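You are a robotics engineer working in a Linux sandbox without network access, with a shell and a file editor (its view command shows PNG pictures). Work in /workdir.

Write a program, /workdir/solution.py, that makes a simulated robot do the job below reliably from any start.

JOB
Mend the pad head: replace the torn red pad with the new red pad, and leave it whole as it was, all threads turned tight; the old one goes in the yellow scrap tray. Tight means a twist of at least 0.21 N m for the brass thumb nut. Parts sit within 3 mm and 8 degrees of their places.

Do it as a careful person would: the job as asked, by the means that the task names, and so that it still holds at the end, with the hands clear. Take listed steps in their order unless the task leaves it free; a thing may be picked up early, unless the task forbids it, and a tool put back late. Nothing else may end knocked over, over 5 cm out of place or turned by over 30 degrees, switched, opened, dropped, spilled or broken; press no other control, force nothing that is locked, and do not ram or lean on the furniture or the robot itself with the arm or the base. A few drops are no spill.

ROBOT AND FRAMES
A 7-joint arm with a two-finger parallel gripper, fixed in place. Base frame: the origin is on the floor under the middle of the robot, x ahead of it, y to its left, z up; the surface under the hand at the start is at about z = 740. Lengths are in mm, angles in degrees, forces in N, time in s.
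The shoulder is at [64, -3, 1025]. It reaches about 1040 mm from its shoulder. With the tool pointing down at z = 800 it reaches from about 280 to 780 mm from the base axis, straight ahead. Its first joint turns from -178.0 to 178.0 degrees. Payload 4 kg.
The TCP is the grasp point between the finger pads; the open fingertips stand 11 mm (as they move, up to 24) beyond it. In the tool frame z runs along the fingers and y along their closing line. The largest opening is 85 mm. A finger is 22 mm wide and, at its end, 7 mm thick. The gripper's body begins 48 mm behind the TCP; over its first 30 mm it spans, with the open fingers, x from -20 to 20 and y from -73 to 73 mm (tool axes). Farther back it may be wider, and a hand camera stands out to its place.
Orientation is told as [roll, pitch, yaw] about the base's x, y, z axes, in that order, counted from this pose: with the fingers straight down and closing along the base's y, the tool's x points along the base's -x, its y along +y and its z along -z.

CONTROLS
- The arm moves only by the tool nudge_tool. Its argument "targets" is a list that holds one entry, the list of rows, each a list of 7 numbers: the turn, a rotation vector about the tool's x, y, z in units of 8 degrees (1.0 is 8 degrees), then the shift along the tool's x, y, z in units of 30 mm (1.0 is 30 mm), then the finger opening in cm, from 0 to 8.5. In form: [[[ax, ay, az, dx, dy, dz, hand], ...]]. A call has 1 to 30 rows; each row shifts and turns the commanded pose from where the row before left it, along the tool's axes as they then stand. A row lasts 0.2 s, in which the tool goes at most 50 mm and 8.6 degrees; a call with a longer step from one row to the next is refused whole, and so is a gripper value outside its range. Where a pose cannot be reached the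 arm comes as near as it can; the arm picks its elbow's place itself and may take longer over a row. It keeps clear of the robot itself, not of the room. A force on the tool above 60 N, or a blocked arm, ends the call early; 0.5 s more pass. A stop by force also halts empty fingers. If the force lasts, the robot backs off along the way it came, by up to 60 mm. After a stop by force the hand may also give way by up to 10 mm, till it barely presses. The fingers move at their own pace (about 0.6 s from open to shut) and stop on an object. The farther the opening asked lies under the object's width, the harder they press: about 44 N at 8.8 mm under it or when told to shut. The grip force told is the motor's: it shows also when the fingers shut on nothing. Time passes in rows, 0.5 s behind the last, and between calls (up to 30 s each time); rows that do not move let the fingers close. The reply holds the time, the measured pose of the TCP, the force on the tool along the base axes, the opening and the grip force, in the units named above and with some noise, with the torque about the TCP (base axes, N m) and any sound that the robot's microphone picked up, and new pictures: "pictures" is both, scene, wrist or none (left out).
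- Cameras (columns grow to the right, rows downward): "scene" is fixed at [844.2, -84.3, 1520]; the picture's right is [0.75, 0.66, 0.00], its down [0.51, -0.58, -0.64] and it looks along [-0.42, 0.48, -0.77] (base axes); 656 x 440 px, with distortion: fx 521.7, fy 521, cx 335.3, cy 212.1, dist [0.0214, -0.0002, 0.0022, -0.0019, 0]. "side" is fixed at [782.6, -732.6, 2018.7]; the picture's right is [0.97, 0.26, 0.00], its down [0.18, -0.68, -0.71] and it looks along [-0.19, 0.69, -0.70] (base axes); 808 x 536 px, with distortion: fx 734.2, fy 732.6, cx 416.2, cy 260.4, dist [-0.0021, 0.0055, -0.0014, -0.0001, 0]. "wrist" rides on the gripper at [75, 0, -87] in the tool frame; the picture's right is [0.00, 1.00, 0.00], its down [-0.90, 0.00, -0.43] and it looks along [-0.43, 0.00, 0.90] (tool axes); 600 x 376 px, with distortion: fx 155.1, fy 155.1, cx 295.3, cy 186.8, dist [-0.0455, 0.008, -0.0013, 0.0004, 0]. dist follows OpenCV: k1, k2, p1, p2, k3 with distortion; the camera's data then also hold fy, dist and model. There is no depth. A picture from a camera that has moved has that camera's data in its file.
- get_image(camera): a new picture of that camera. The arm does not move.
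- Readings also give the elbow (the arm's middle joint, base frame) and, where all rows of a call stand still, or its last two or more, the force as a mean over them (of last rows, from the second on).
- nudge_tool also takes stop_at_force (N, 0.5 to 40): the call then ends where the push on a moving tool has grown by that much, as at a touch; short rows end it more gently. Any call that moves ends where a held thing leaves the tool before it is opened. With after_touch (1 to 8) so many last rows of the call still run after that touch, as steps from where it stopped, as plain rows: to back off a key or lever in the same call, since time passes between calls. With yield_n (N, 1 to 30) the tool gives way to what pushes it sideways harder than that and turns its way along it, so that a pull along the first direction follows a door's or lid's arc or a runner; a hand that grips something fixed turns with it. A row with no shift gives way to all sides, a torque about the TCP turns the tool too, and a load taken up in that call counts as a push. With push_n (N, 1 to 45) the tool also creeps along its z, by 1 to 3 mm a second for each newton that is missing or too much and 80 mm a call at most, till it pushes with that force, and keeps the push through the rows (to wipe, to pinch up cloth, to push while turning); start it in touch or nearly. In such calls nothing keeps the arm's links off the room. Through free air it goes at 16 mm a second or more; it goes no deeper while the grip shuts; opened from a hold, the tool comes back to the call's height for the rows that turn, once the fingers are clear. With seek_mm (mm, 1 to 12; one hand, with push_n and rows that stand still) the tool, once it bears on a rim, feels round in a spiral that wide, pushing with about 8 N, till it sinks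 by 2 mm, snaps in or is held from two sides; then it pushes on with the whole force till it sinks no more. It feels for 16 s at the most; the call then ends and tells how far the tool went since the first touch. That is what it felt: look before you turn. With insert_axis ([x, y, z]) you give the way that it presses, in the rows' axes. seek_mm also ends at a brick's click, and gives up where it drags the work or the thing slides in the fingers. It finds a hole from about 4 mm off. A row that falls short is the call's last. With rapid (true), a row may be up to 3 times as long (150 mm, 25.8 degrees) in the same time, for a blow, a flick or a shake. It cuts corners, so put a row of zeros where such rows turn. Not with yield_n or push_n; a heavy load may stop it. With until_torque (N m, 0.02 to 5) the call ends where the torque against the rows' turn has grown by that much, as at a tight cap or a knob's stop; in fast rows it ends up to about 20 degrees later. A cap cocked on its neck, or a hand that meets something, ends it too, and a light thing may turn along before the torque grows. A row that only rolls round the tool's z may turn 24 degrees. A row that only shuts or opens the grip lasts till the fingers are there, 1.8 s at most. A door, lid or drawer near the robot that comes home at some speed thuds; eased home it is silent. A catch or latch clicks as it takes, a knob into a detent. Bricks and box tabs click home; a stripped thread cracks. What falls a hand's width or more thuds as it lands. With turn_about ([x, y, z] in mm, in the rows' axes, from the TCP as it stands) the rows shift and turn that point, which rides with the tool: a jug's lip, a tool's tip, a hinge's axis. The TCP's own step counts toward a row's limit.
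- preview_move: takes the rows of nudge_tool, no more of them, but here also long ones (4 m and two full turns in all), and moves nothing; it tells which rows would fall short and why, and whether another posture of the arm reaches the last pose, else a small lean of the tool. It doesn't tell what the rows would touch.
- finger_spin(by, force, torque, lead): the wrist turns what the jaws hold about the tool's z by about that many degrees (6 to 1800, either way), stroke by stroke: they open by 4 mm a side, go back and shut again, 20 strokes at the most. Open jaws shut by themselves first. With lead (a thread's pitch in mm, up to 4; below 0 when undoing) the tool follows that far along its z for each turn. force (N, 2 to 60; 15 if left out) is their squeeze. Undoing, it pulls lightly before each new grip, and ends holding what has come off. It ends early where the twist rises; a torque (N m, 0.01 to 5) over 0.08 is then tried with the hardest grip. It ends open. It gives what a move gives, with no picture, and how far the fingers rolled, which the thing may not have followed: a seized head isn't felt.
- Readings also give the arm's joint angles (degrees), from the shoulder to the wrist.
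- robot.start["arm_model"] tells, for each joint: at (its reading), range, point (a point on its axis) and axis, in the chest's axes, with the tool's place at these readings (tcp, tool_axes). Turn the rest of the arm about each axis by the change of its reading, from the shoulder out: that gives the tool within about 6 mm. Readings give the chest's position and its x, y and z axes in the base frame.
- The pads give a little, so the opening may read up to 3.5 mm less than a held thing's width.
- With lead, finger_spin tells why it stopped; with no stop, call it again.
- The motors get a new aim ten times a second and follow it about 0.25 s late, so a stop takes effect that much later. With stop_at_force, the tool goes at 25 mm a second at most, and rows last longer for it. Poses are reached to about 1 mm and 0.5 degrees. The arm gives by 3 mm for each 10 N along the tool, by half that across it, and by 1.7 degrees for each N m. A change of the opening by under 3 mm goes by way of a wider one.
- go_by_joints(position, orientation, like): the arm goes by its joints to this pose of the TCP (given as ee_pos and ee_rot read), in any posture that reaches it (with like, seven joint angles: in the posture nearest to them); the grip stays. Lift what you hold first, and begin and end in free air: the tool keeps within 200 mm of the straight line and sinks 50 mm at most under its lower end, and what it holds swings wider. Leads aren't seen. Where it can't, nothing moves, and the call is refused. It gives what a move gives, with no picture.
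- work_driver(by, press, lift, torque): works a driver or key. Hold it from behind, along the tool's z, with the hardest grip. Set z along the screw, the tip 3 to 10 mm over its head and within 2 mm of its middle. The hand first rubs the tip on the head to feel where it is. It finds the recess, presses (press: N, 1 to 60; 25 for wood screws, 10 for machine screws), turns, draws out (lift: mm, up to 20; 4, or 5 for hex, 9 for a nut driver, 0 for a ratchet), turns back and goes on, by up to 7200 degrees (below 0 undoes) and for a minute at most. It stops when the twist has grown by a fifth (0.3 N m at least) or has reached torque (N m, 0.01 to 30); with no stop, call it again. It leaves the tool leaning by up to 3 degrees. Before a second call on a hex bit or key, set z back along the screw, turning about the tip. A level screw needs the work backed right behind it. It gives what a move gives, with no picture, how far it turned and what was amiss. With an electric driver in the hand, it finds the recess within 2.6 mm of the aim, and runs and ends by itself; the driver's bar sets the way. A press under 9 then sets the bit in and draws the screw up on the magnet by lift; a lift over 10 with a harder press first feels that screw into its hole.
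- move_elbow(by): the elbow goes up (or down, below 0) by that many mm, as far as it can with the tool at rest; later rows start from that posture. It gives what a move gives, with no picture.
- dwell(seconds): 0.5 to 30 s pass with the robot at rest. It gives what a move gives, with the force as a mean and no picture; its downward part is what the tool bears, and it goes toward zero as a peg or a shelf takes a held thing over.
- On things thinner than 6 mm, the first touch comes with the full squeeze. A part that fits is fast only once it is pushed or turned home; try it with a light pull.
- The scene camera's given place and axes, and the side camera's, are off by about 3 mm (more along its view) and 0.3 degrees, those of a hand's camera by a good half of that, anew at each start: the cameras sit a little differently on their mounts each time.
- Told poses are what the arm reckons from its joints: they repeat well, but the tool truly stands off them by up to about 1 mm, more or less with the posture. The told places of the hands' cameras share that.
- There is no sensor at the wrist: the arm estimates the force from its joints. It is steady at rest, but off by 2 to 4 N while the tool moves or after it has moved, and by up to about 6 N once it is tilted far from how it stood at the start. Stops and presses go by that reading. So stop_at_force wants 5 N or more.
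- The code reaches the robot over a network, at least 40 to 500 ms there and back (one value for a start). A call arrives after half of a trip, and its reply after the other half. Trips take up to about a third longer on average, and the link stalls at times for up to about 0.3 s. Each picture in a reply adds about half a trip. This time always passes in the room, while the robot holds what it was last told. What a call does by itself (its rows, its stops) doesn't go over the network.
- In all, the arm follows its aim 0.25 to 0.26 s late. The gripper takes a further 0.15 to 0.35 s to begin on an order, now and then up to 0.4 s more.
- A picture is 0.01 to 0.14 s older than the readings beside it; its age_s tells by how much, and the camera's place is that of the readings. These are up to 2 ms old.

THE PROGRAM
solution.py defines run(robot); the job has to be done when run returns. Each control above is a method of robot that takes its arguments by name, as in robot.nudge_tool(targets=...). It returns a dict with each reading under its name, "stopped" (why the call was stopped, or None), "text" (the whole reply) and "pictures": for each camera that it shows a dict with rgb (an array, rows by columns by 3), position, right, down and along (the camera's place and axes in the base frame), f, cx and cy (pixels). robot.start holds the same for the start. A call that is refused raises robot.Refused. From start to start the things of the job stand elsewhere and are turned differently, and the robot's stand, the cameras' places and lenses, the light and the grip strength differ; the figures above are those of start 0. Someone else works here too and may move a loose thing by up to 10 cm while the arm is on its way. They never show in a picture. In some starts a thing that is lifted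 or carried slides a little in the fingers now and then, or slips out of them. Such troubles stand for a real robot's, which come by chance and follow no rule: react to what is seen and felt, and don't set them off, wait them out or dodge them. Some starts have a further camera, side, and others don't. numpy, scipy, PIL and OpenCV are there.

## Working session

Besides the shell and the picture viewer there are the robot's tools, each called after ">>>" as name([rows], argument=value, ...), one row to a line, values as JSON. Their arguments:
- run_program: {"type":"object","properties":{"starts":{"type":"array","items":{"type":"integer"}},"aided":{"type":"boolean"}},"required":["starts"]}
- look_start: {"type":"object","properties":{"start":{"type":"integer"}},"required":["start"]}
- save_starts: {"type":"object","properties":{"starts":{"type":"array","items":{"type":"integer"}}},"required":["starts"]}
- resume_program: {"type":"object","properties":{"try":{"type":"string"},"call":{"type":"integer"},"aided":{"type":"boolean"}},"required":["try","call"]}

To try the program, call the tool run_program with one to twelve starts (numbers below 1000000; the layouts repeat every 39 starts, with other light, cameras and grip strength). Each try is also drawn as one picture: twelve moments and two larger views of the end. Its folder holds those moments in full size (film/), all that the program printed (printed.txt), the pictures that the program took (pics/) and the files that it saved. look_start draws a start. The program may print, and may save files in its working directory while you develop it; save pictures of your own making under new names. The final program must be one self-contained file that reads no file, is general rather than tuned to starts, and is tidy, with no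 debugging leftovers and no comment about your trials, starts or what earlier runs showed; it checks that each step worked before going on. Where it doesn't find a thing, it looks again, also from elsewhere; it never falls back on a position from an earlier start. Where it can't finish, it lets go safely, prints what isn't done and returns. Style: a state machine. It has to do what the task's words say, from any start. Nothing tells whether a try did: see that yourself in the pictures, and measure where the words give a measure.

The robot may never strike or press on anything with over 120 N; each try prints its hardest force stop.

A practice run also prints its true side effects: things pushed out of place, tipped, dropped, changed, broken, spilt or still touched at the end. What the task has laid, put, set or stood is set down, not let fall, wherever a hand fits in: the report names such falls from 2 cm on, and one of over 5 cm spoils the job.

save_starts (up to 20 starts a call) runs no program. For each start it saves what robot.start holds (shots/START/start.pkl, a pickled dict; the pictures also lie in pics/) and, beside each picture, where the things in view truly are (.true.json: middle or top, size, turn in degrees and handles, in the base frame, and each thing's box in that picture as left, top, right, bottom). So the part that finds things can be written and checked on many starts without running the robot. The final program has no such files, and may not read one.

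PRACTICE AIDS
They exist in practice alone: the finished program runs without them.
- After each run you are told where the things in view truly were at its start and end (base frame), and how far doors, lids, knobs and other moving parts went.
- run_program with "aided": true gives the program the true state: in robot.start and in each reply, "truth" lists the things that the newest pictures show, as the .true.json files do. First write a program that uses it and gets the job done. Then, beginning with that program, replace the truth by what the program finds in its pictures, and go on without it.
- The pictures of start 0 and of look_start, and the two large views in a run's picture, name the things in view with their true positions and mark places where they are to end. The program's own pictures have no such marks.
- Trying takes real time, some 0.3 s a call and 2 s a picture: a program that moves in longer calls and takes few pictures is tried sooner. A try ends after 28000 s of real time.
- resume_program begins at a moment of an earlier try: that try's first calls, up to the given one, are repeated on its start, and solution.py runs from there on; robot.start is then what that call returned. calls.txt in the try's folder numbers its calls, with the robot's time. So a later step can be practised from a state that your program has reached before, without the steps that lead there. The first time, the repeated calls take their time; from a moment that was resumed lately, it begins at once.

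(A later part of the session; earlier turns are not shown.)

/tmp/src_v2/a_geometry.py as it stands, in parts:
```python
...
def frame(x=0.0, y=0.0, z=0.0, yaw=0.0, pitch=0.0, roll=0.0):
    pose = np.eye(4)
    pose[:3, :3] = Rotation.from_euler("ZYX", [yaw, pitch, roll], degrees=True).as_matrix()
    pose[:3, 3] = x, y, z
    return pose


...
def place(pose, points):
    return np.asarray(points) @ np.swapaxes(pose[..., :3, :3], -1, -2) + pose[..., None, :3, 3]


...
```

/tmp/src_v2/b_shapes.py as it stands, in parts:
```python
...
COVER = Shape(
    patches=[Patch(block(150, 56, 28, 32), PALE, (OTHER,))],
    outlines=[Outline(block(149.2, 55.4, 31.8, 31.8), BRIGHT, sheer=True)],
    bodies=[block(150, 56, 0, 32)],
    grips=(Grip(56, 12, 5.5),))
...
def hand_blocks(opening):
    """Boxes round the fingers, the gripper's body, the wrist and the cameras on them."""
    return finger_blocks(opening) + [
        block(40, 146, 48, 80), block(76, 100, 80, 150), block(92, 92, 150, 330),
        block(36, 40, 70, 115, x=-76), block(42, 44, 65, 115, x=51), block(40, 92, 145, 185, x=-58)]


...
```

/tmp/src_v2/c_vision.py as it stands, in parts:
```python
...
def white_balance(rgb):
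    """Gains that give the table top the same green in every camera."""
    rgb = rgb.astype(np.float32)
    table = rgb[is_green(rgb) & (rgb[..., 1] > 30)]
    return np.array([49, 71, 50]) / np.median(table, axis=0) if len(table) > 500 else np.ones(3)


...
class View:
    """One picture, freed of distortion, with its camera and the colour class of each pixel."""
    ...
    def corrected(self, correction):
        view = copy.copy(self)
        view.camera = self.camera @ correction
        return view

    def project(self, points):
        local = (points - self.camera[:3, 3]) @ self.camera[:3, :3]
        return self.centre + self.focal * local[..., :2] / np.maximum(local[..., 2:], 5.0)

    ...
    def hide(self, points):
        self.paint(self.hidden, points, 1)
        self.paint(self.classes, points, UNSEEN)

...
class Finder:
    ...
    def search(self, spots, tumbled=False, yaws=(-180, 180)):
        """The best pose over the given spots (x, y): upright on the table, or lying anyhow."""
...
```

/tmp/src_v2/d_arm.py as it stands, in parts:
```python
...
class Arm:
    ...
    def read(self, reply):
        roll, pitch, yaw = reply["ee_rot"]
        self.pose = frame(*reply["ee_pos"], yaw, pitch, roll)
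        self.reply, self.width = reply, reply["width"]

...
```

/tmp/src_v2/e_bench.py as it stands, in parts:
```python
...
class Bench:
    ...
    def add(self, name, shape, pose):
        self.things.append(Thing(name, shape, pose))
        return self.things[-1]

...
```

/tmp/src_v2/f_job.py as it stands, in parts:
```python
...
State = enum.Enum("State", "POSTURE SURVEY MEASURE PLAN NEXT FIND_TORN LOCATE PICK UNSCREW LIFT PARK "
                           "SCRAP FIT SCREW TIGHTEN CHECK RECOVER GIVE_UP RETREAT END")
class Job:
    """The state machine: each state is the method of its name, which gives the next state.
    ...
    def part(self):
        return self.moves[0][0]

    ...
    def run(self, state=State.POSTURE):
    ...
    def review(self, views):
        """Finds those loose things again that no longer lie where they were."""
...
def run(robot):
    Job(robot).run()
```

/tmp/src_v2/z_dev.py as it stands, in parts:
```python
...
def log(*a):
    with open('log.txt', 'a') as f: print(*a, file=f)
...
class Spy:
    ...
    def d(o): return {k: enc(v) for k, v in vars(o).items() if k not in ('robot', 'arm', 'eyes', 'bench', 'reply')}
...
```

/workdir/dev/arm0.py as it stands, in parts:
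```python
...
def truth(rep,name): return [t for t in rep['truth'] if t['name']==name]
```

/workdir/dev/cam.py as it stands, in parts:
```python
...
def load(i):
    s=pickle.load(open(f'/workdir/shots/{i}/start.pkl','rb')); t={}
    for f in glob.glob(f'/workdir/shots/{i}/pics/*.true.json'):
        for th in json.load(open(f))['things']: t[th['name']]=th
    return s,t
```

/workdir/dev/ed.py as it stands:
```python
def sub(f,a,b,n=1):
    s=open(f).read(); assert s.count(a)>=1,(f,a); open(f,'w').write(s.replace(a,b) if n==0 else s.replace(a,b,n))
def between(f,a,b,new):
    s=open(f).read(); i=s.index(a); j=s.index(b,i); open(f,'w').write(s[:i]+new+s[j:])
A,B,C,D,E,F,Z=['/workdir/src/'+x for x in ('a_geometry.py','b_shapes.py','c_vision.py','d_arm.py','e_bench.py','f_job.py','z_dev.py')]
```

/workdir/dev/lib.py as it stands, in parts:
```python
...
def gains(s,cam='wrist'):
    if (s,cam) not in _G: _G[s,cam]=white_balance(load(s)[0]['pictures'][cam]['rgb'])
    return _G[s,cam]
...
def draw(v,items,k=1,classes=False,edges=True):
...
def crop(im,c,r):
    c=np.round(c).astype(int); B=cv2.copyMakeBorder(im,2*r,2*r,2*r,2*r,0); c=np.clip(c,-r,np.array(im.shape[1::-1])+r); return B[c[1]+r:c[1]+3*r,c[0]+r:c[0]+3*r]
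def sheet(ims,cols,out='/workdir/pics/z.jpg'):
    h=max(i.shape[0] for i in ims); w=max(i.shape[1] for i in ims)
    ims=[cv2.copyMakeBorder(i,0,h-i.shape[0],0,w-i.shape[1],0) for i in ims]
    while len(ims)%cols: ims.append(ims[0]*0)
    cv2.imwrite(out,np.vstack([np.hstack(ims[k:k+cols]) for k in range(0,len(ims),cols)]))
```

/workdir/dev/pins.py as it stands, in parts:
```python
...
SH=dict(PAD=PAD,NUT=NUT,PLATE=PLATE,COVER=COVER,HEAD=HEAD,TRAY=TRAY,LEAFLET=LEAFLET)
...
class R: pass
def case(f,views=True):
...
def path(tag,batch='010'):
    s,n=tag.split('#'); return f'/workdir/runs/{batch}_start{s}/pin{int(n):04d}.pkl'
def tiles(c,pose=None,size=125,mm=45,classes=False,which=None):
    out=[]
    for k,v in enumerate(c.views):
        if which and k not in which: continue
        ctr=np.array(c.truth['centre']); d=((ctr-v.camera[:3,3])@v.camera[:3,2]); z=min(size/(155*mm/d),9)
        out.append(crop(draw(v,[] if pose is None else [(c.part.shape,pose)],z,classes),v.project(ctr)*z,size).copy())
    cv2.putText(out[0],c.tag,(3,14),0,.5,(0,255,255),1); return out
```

```bash
cd /workdir; cat > dev/rv.py <<'EOF'
# views of a run by call number: R=Run('011_start60'); R.view(332); R.state(330)
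exec(open('/workdir/dev/pins.py').read())
import re,ast
class Run:
    def __init__(s,name):
        s.dir=f'/workdir/runs/{name}'; s.calls={}; k=0; last=None
        for l in open(s.dir+'/log.txt'):
            m=re.match(r'  #(\d+) ',l)
            if not m or 'REFUSED' in l: continue
            p=re.search(r' p(\[.*?\]) r(\[.*?\]).* w([-\d.]+) g',l)
            if p:
                r=ast.literal_eval(p[2]); last=dict(pose=frame(*ast.literal_eval(p[1]),r[2],r[1],r[0]),width=float(p[3]))
            c=dict(last or {}); cam=re.search(r"'(?:pictures|camera)': '(\w+)'",l)
            if cam: k+=1; c['pic']=f'{k:03d}_{cam[1]}'; c['cam']=cam[1]
            s.calls[int(m[1])]=c
        s.gains={f.split('_')[-1][:-4]:white_balance(cv2.imread(f)[...,::-1]) for f in glob.glob(s.dir+'/pics/000_*.png')}
        s.states=[]; f=open(s.dir+'/states.pkl','rb')
        try:
            while True: s.states.append(pickle.loads(zlib.decompress(pickle.load(f))))
        except EOFError: pass
        s.start=int(name.split('start')[1])
    def picture(s,n):
        c=s.calls[n]; p=json.load(open(f"{s.dir}/pics/{c['pic']}.json")); p['rgb']=cv2.imread(f"{s.dir}/pics/{c['pic']}.png")[...,::-1].copy(); return p
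    def view(s,n):
        c=s.calls[n]; v=View(s.picture(n),s.gains[c['cam']])
        if c['cam']=='wrist': v=v.corrected(s.raw(n)['eyes']['correction'])
        for b in hand_blocks(c['width'])[:7 if c['cam']=='wrist' else 99]: v.hide(place(c['pose'],b))
        v.hand=c['pose']; return v
    def raw(s,n): return [x for x in s.states if x['n']<=n][-1]
    def job(s,n):
        st=s.raw(n); r=R(); r.start=load(s.start%39)[0]; r.Refused=KeyError; j=Job(r); b=j.bench
        j.arm.reply=dict(j.arm.reply); j.arm.reply['joint angles']=[0]*6+[90]
        for t in st['things']:
            th=b.add(t['name'],SH[t['shape'][1]],t['pose']); th.seat,th.spot=t['seat'],t['spot']
        b.table,b.room,b.head=st['bench']['table'],st['bench']['room'],b.things[0]; j.tray=b.things[1]
        if st['job']['moves']: j.moves=[(b.things[m[1][0][1]],State[m[1][1][1]]) for m in st['job']['moves'][1]]
        j.arm.hold=st['arm']['hold']; j.arm.pose=st['arm']['pose']; j.arm.aim=st['arm']['aim']; j.arm.opening=st['arm']['opening']; j.arm.width=st['arm']['width']
        j.arm.load=b.things[st['arm']['load'][1]] if st['arm']['load'] else None
        return j
EOF
cat > /tmp/a.py <<'EOF'
exec(open('/workdir/dev/rv.py').read())
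r=Run('011_start64'); ims=[]
for n in (514,520,523):
    j=r.job(n+1); v=r.view(n); p=j.part.pose if n<523 else v.hand@j.arm.hold
    ims+= [draw(v,[],1.5),draw(v,[(COVER,p)],1.5)]
sheet(ims,2)
EOF
python3 /tmp/a.py; grep -n -E 'quality (NUT|COVER|PLATE)' runs/011_start60/log.txt | head -20 | cut -c1-120;  grep -n -E 'quality (NUT|COVER|PLATE)' runs/011_start64/log.txt | head -20 | cut -c1-120
```

```text
116:    quality COVER 0.85 [283.43 538.03 740.4  -44.88   0.     0.  ]
166:    quality COVER 0.66 [283.43 538.03 740.4  -44.88   0.     0.  ]
167:    quality NUT 0.00 [211.91 636.97 740.4  -45.11   0.     0.  ]
168:    quality NUT 0.35 [354.94 720.19 740.4  162.45   0.     0.  ]
177:    quality COVER 0.67 [283.43 538.03 740.4  -44.88   0.     0.  ]
178:    quality NUT 0.33 [354.94 720.19 740.4  -47.55   0.     0.  ]
206:    quality COVER 0.87 [283.43 538.03 740.4  -44.88   0.     0.  ]
207:    quality NUT 0.34 [354.94 720.19 740.4  -47.55   0.     0.  ]
208:    quality NUT 0.62 [594.79 283.47 740.4  -44.88   0.     0.  ]
226:    quality COVER 0.87 [283.43 538.03 740.4  -44.88   0.     0.  ]
227:    quality PLATE 0.53 [460.7  388.85 740.4  -44.94   0.     0.  ]
228:    quality NUT 0.02 [354.94 720.19 740.4  -47.55   0.     0.  ]
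229:    quality NUT 0.52 [212.2  640.62 740.4  -62.28   0.     0.  ]
230:    quality NUT 0.24 [594.79 283.47 740.4  -44.88   0.     0.  ]
248:    quality COVER 0.87 [283.43 538.03 740.4  -44.88   0.     0.  ]
249:    quality PLATE 0.57 [460.7  388.85 740.4  -44.94   0.     0.  ]
250:    quality NUT 0.69 [212.2  640.62 740.4  -47.28   0.     0.  ]
251:    quality NUT 0.65 [594.79 283.47 740.4  -44.88   0.     0.  ]
308:    quality COVER 0.73 [283.43 538.03 740.4  -44.88   0.     0.  ]
309:    quality PLATE 0.52 [460.7  388.85 740.4  -44.94   0.     0.  ]
116:    quality COVER 0.77 [274.65 543.53 741.2  -44.86   0.     0.  ]
168:    quality COVER 0.79 [274.65 543.53 741.2  -44.86   0.     0.  ]
169:    quality NUT 0.72 [218.31 656.51 741.2  -44.87   0.     0.  ]
199:    quality COVER 0.00 [274.65 543.53 741.2  -44.86   0.     0.  ]
200:    quality COVER 0.89 [358.51 611.78 741.2   16.07   0.     0.  ]
201:    quality NUT 0.13 [218.31 656.51 741.2  -44.87   0.     0.  ]
202:    quality NUT 0.29 [369.56 712.02 741.2   -8.07   0.     0.  ]
203:    quality NUT 0.69 [ 600.89  176.24  741.2  -135.22    0.      0.  ]
221:    quality COVER 0.00 [358.51 611.78 741.2   16.07   0.     0.  ]
222:    quality COVER 0.19 [284.37 517.89 741.2  148.36   0.     0.  ]
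223:    quality PLATE 0.68 [487.22 303.9  741.2  -45.07   0.     0.  ]
224:    quality NUT 0.00 [218.31 656.51 741.2  -44.87   0.     0.  ]
225:    quality NUT 0.28 [367.55 560.7  741.2   81.02   0.     0.  ]
226:    quality NUT 0.62 [ 600.89  176.24  741.2  -135.22    0.      0.  ]
244:    quality COVER 0.03 [358.51 611.78 741.2   16.07   0.     0.  ]
245:    quality COVER 0.65 [294.51 525.49 741.2  -43.94   0.     0.  ]
246:    quality PLATE 0.65 [487.22 303.9  741.2  -45.07   0.     0.  ]
247:    quality NUT 0.00 [218.31 656.51 741.2  -44.87   0.     0.  ]
248:    quality NUT 0.39 [367.27 560.43 741.2  -38.4    0.     0.  ]
249:    quality NUT 0.70 [ 600.89  176.24  741.2  -135.22    0.      0.  ]Traceback (most recent call last):
  File "/tmp/a.py", line 4, in <module>
    j=r.job(n+1); v=r.view(n); p=j.part.pose if n<523 else v.hand@j.arm.hold
                    ~~~~~~^^^
  File "<string>", line 25, in view
  File "<string>", line 23, in picture
FileNotFoundError: [Errno 2] No such file or directory: '/workdir/runs/011_start64/pics/139_wrist.json'
```

View /workdir/pics/z.jpg

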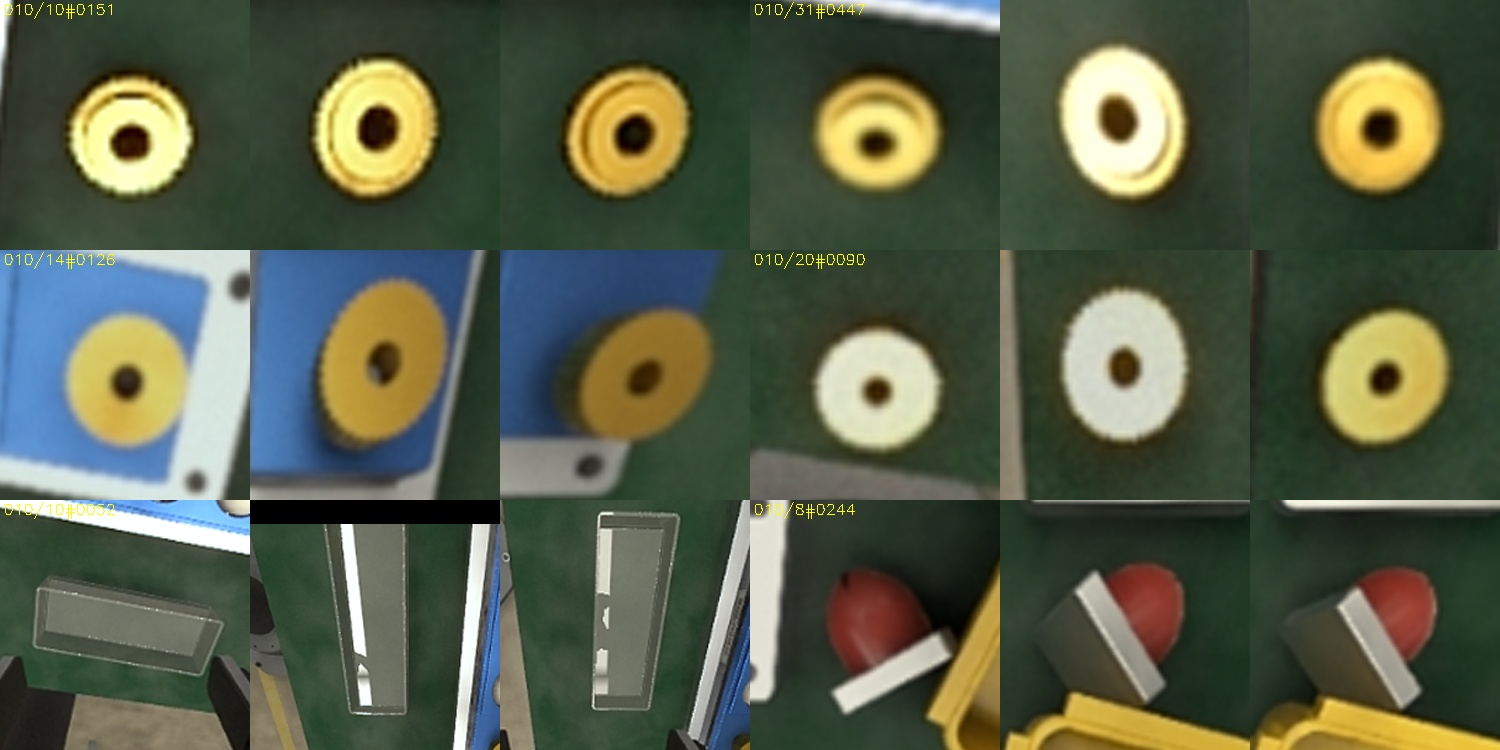

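```bash
cd /workdir; ls runs/011_start64/pics | grep png | tr '\n' ' ' | sed 's/.png//g' | cut -c1-3000; grep -c -E "'pictures'|'camera'" runs/011_start64/log.txt
```

```text
000_scene 000_side 000_wrist 001_wrist 002_scene 003_side 006_wrist 009_wrist 012_wrist 014_wrist 024_wrist 026_wrist 030_wrist 032_wrist 035_wrist 038_wrist 049_wrist 052_wrist 053_wrist 054_scene 055_side 101_wrist 103_wrist 104_wrist 105_scene 106_side 147_wrist 149_wrist 150_wrist 151_scene 152_side 166_wrist 168_wrist 169_wrist 170_scene 171_side 178_wrist 179_scene 180_side 182_wrist 184_wrist 193_wrist 194_scene 195_side 197_wrist 198_wrist 206_wrist 209_wrist 211_wrist 213_wrist 215_wrist 217_wrist 220_wrist 226_wrist 229_wrist 246_wrist 248_wrist 250_wrist 252_wrist 255_wrist 261_wrist 264_wrist 280_wrist 282_wrist 284_wrist 286_wrist 289_wrist 295_wrist 298_wrist 299_wrist 301_wrist 302_wrist 303_scene 304_side 311_wrist 317_wrist 320_wrist 365_wrist 367_wrist 369_wrist 371_wrist 373_wrist 377_wrist 379_wrist 382_wrist 384_wrist 386_wrist 388_wrist 389_scene 390_side 392_wrist 394_wrist 396_wrist 398_wrist 400_wrist 402_wrist 403_scene 404_side 406_wrist 408_wrist 410_wrist 412_wrist 414_wrist 420_wrist 423_wrist 464_wrist 466_wrist 468_wrist 470_wrist 472_wrist 478_wrist 482_wrist 483_wrist 485_wrist 486_wrist 487_scene 488_side 495_wrist 501_wrist 504_wrist 505_wrist 507_wrist 508_wrist 509_scene 510_side 517_wrist 523_wrist 526_wrist 527_wrist 529_wrist 530_wrist 531_scene 532_side 539_wrist 545_wrist 548_wrist 549_wrist 551_wrist 552_wrist 553_scene 554_side 561_wrist 567_wrist 570_wrist 574_wrist 576_wrist 577_wrist 578_scene 579_side 586_wrist 592_wrist 595_wrist 599_wrist 601_wrist 602_wrist 603_scene 604_side 611_wrist 617_wrist 620_wrist 624_wrist 626_wrist 627_wrist 628_scene 629_side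 636_wrist 642_wrist 645_wrist 649_wrist 651_wrist 652_wrist 653_scene 654_side 661_wrist 667_wrist 670_wrist 674_wrist 676_wrist 677_wrist 678_scene 679_side 686_wrist 692_wrist 695_wrist 699_wrist 701_wrist 702_wrist 703_scene 704_side 711_wrist 717_wrist 720_wrist 724_wrist 726_wrist 727_wrist 728_scene 729_side 736_wrist 742_wrist 748_wrist 750_wrist 752_wrist 754_wrist 756_wrist 758_wrist 760_wrist 762_wrist 764_wrist 770_wrist 774_wrist 790_wrist 792_wrist 794_wrist 796_wrist 
211
```

```bash
cd /workdir; python3 - <<'EOF'
exec(open('dev/ed.py').read())
sub('dev/rv.py',"s.calls={}; k=0; last=None","s.calls={}; k=0; last=None\n        names=sorted((f.split('/')[-1][:-4] for f in glob.glob(s.dir+'/pics/*.png') if '/000_' not in f),key=lambda x:int(x.split('_')[0]))")
sub('dev/rv.py',"k+=1; c['pic']=f'{k:03d}_{cam[1]}'; c['cam']=cam[1]","c['pic']=names[k]; k+=1; c['cam']=cam[1]; assert c['pic'].endswith(cam[1])")
EOF
python3 /tmp/a.py
```

```text
(no output)
```

View /workdir/pics/z.jpg

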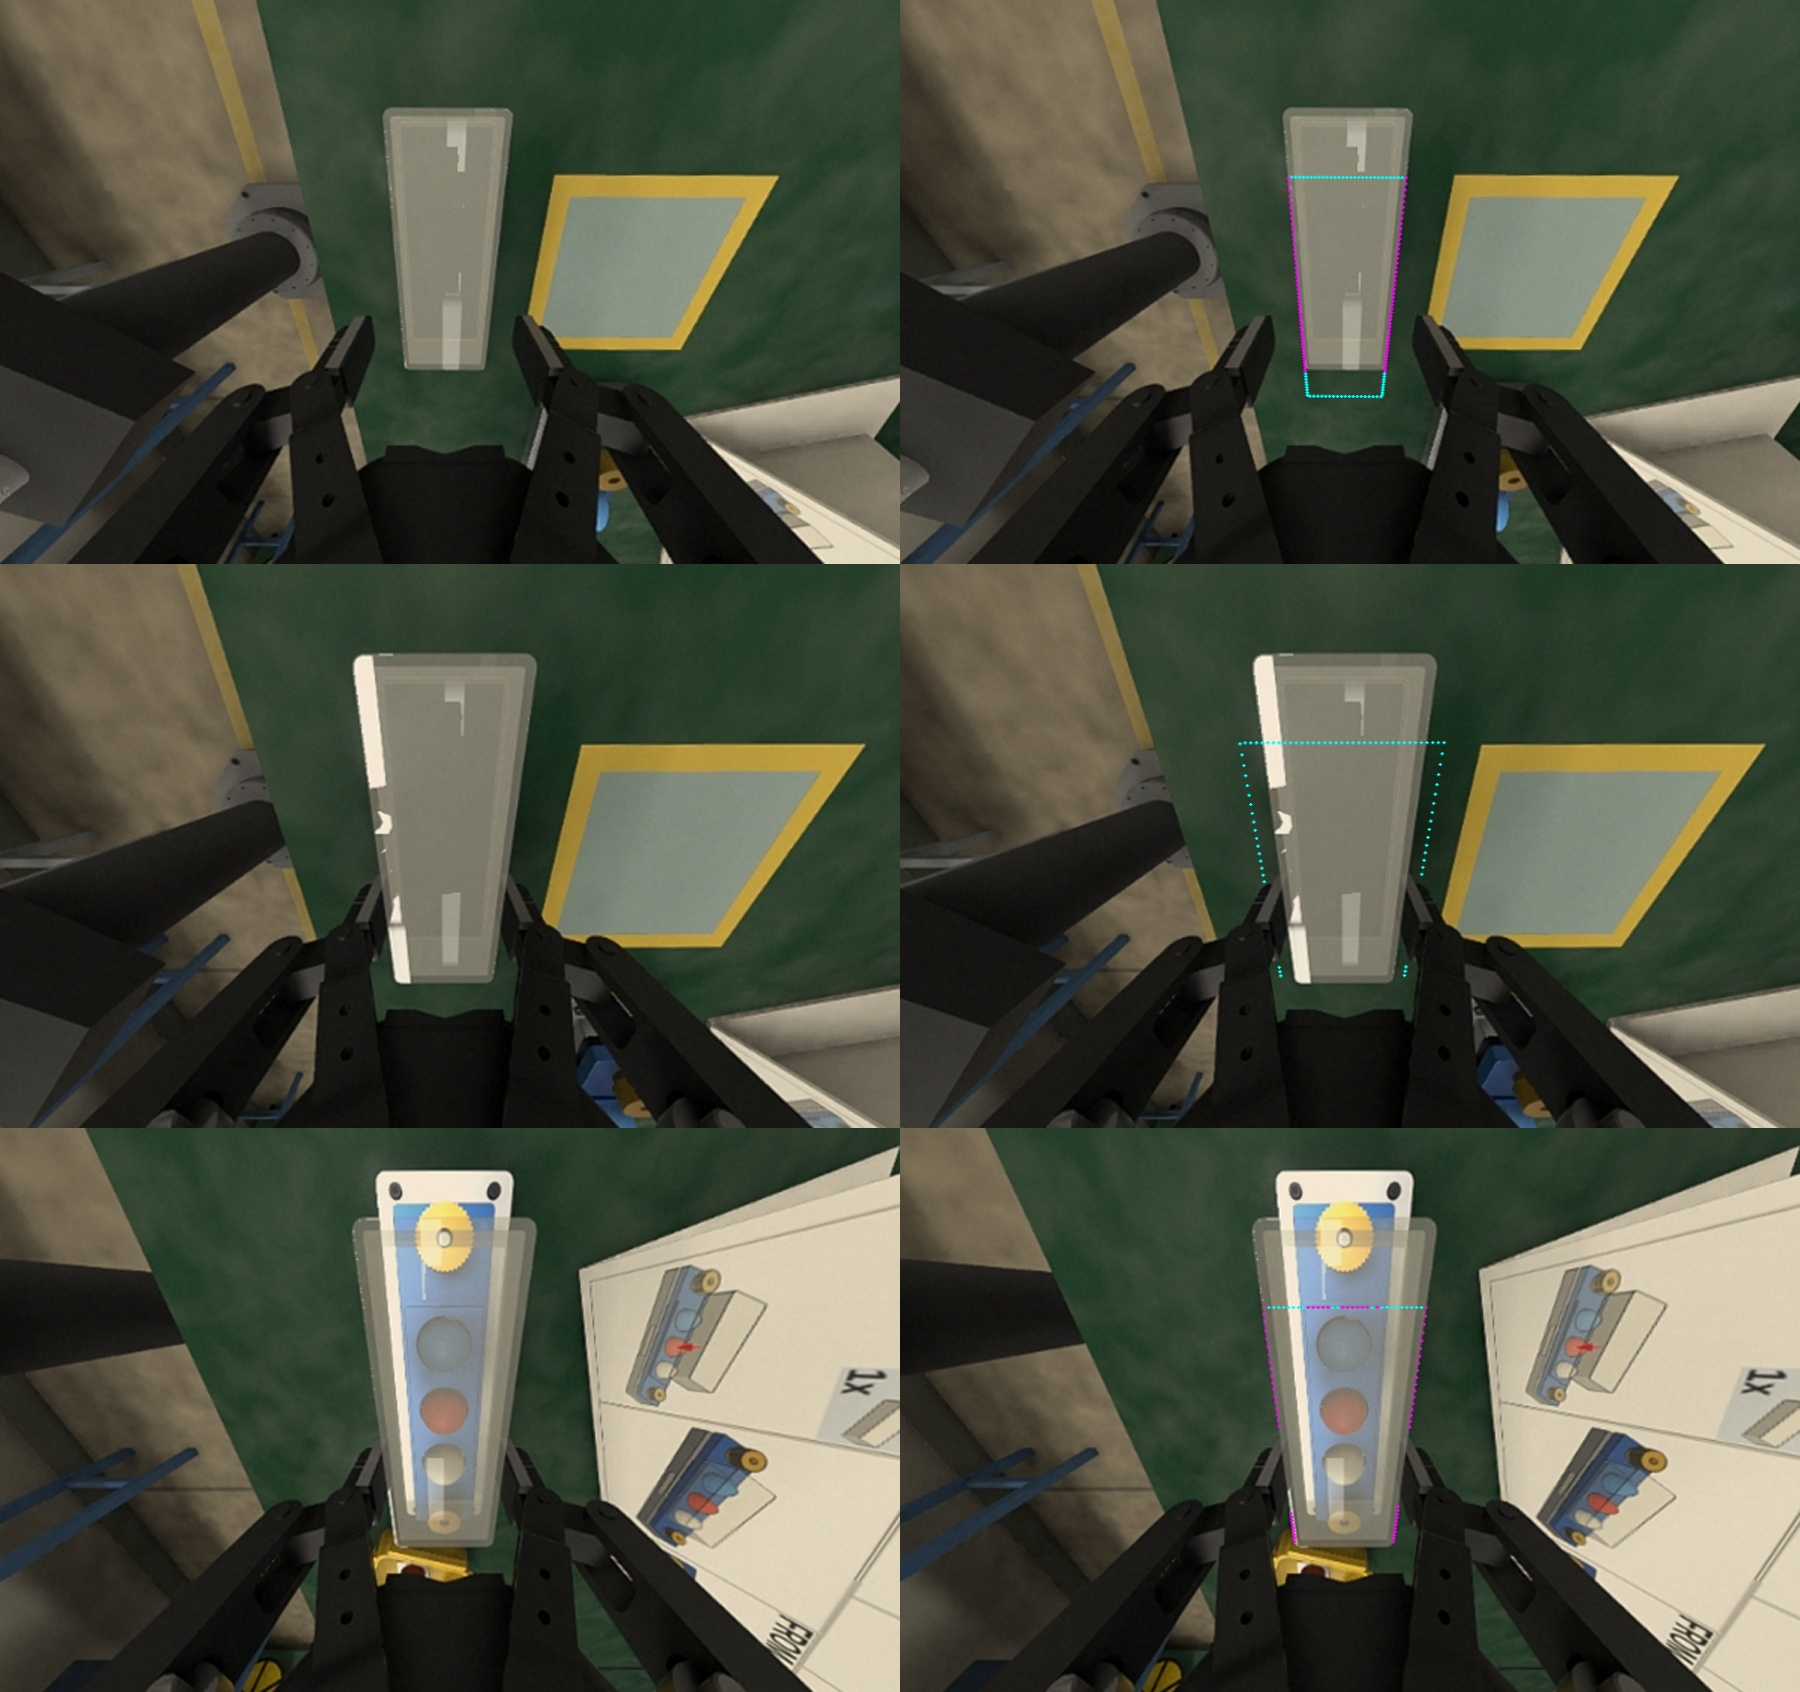

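```bash
cd /workdir
sed -n 491,500p runs/011_start60/log.txt | cut -c1-140; cat > /tmp/a.py <<'EOF'
exec(open('/workdir/dev/rv.py').read())
r=Run('011_start60'); ims=[]
ns=[n for n in range(343,350) if 'pic' in r.calls[n]][:4]; print(ns)
for n in ns:
    v=r.view(n); c=v.project(np.array([300,640,750.]))*2.2
    ims+= [crop(draw(v,[],2.2),c,190),crop(draw(v,[],2.2,True),c,190)]
sheet(ims,4)
EOF
python3 /tmp/a.py
```

```text
  #343 nudge10  t838.2 p[242.9, 630.9, 980.1] r[0.1, -0.1, -44.8] F[1.34, 0.22, -0.21] Tz0.17 w84.7 g0.0 j3 2.4 j7 62.0 e1269 
  #344 nudge1 {'pictures': 'wrist'} t839.1 p[242.9, 630.9, 979.8] r[0.1, -0.1, -44.8] F[2.0, 0.01, 0.41] Tz0.15 w84.7 g0.1 j3 2.4 j7 62.0 e1
  #345 nudge11  t842.1 p[392.4, 571.6, 977.2] r[0.1, -0.1, -44.9] F[0.4, 0.5, 0.1] Tz0.28 w84.7 g0.0 j3 1.3 j7 75.7 e1262 
  #346 nudge1 {'pictures': 'wrist'} t843.0 p[392.4, 571.6, 977.4] r[0.1, -0.1, -44.9] F[0.07, 0.09, 0.53] Tz0.3 w84.7 g0.0 j3 1.3 j7 75.7 e1
  #347 get_image {'camera': 'scene'}
  #348 get_image {'camera': 'side'}
    quality TRAY 0.77 [731.6  270.23 740.4  -19.34   0.     0.  ]
    quality COVER 0.90 [283.43 538.03 740.4  -44.88   0.     0.  ]
    quality PAD 0.26 [734.51 270.83 739.57 -80.49   2.46   4.83]
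    quality NUT 0.28 [ 354.52  571.45  740.4  -127.02    0.      0.  ]
[344, 346, 347, 348]
```

View /workdir/pics/z.jpg

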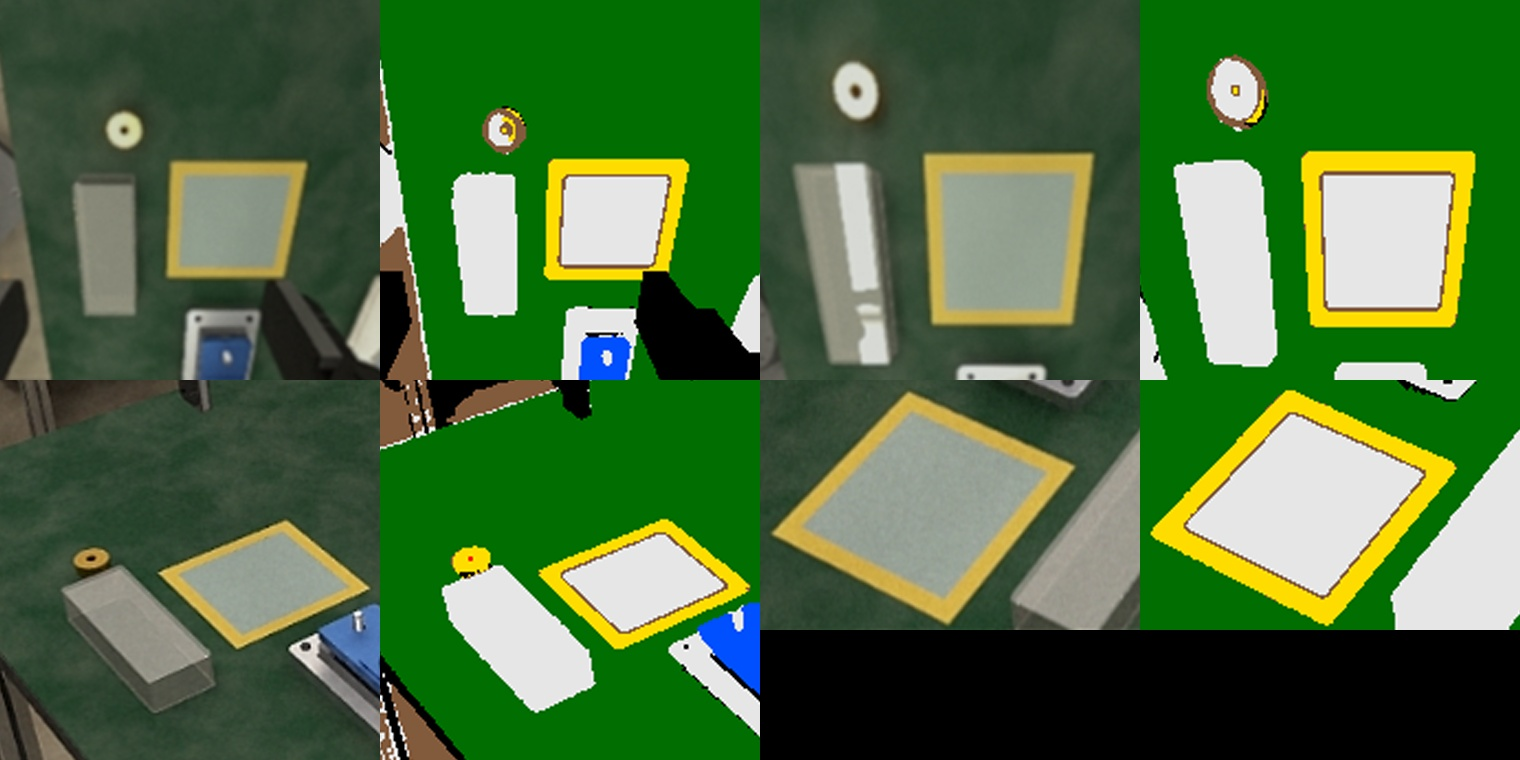

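```bash
cd /workdir; cat > /tmp/a.py <<'EOF'
exec(open('/workdir/dev/rv.py').read())
fs=pickle.load(open('dev/cases.pkl','rb')); ims=[]; k=0
for f in fs:
    c=case(f,False)
    if c.part.shape is COVER: print(c.tag,uvz(c),c.truth['tilt'],round(c.support,2))
for t in ('10#52','9#50'):
    c=case(path(t)); ims+=tiles(c,None,150,110,which=(0,1,3))+tiles(c,None,150,110,True,which=(0,1,3))
for f in fs:
    c=case(f,False)
    if c.part.shape is COVER and c.truth['tilt']<5 and uvz(c)[2]<20 and k<1:
        c=case(f); k+=1; ims+=tiles(c,None,150,110,which=(0,1,3))+tiles(c,None,150,110,True,which=(0,1,3))
sheet(ims,6)
EOF
python3 /tmp/a.py
```

```text
010/10#0052 [-2, -120, 15] 180 0.99
010/22#0050 [194, -123, 15] 0 0.98
010/22#0072 [195, -121, 15] 0 0.95
010/22#0094 [230, -100, 15] 0 0.99
010/26#0049 [192, -123, 16] 0 0.98
010/9#0050 [-28, -148, 15] 180 0.99
010/9#0058 [-28, -148, 15] 180 0.97
```

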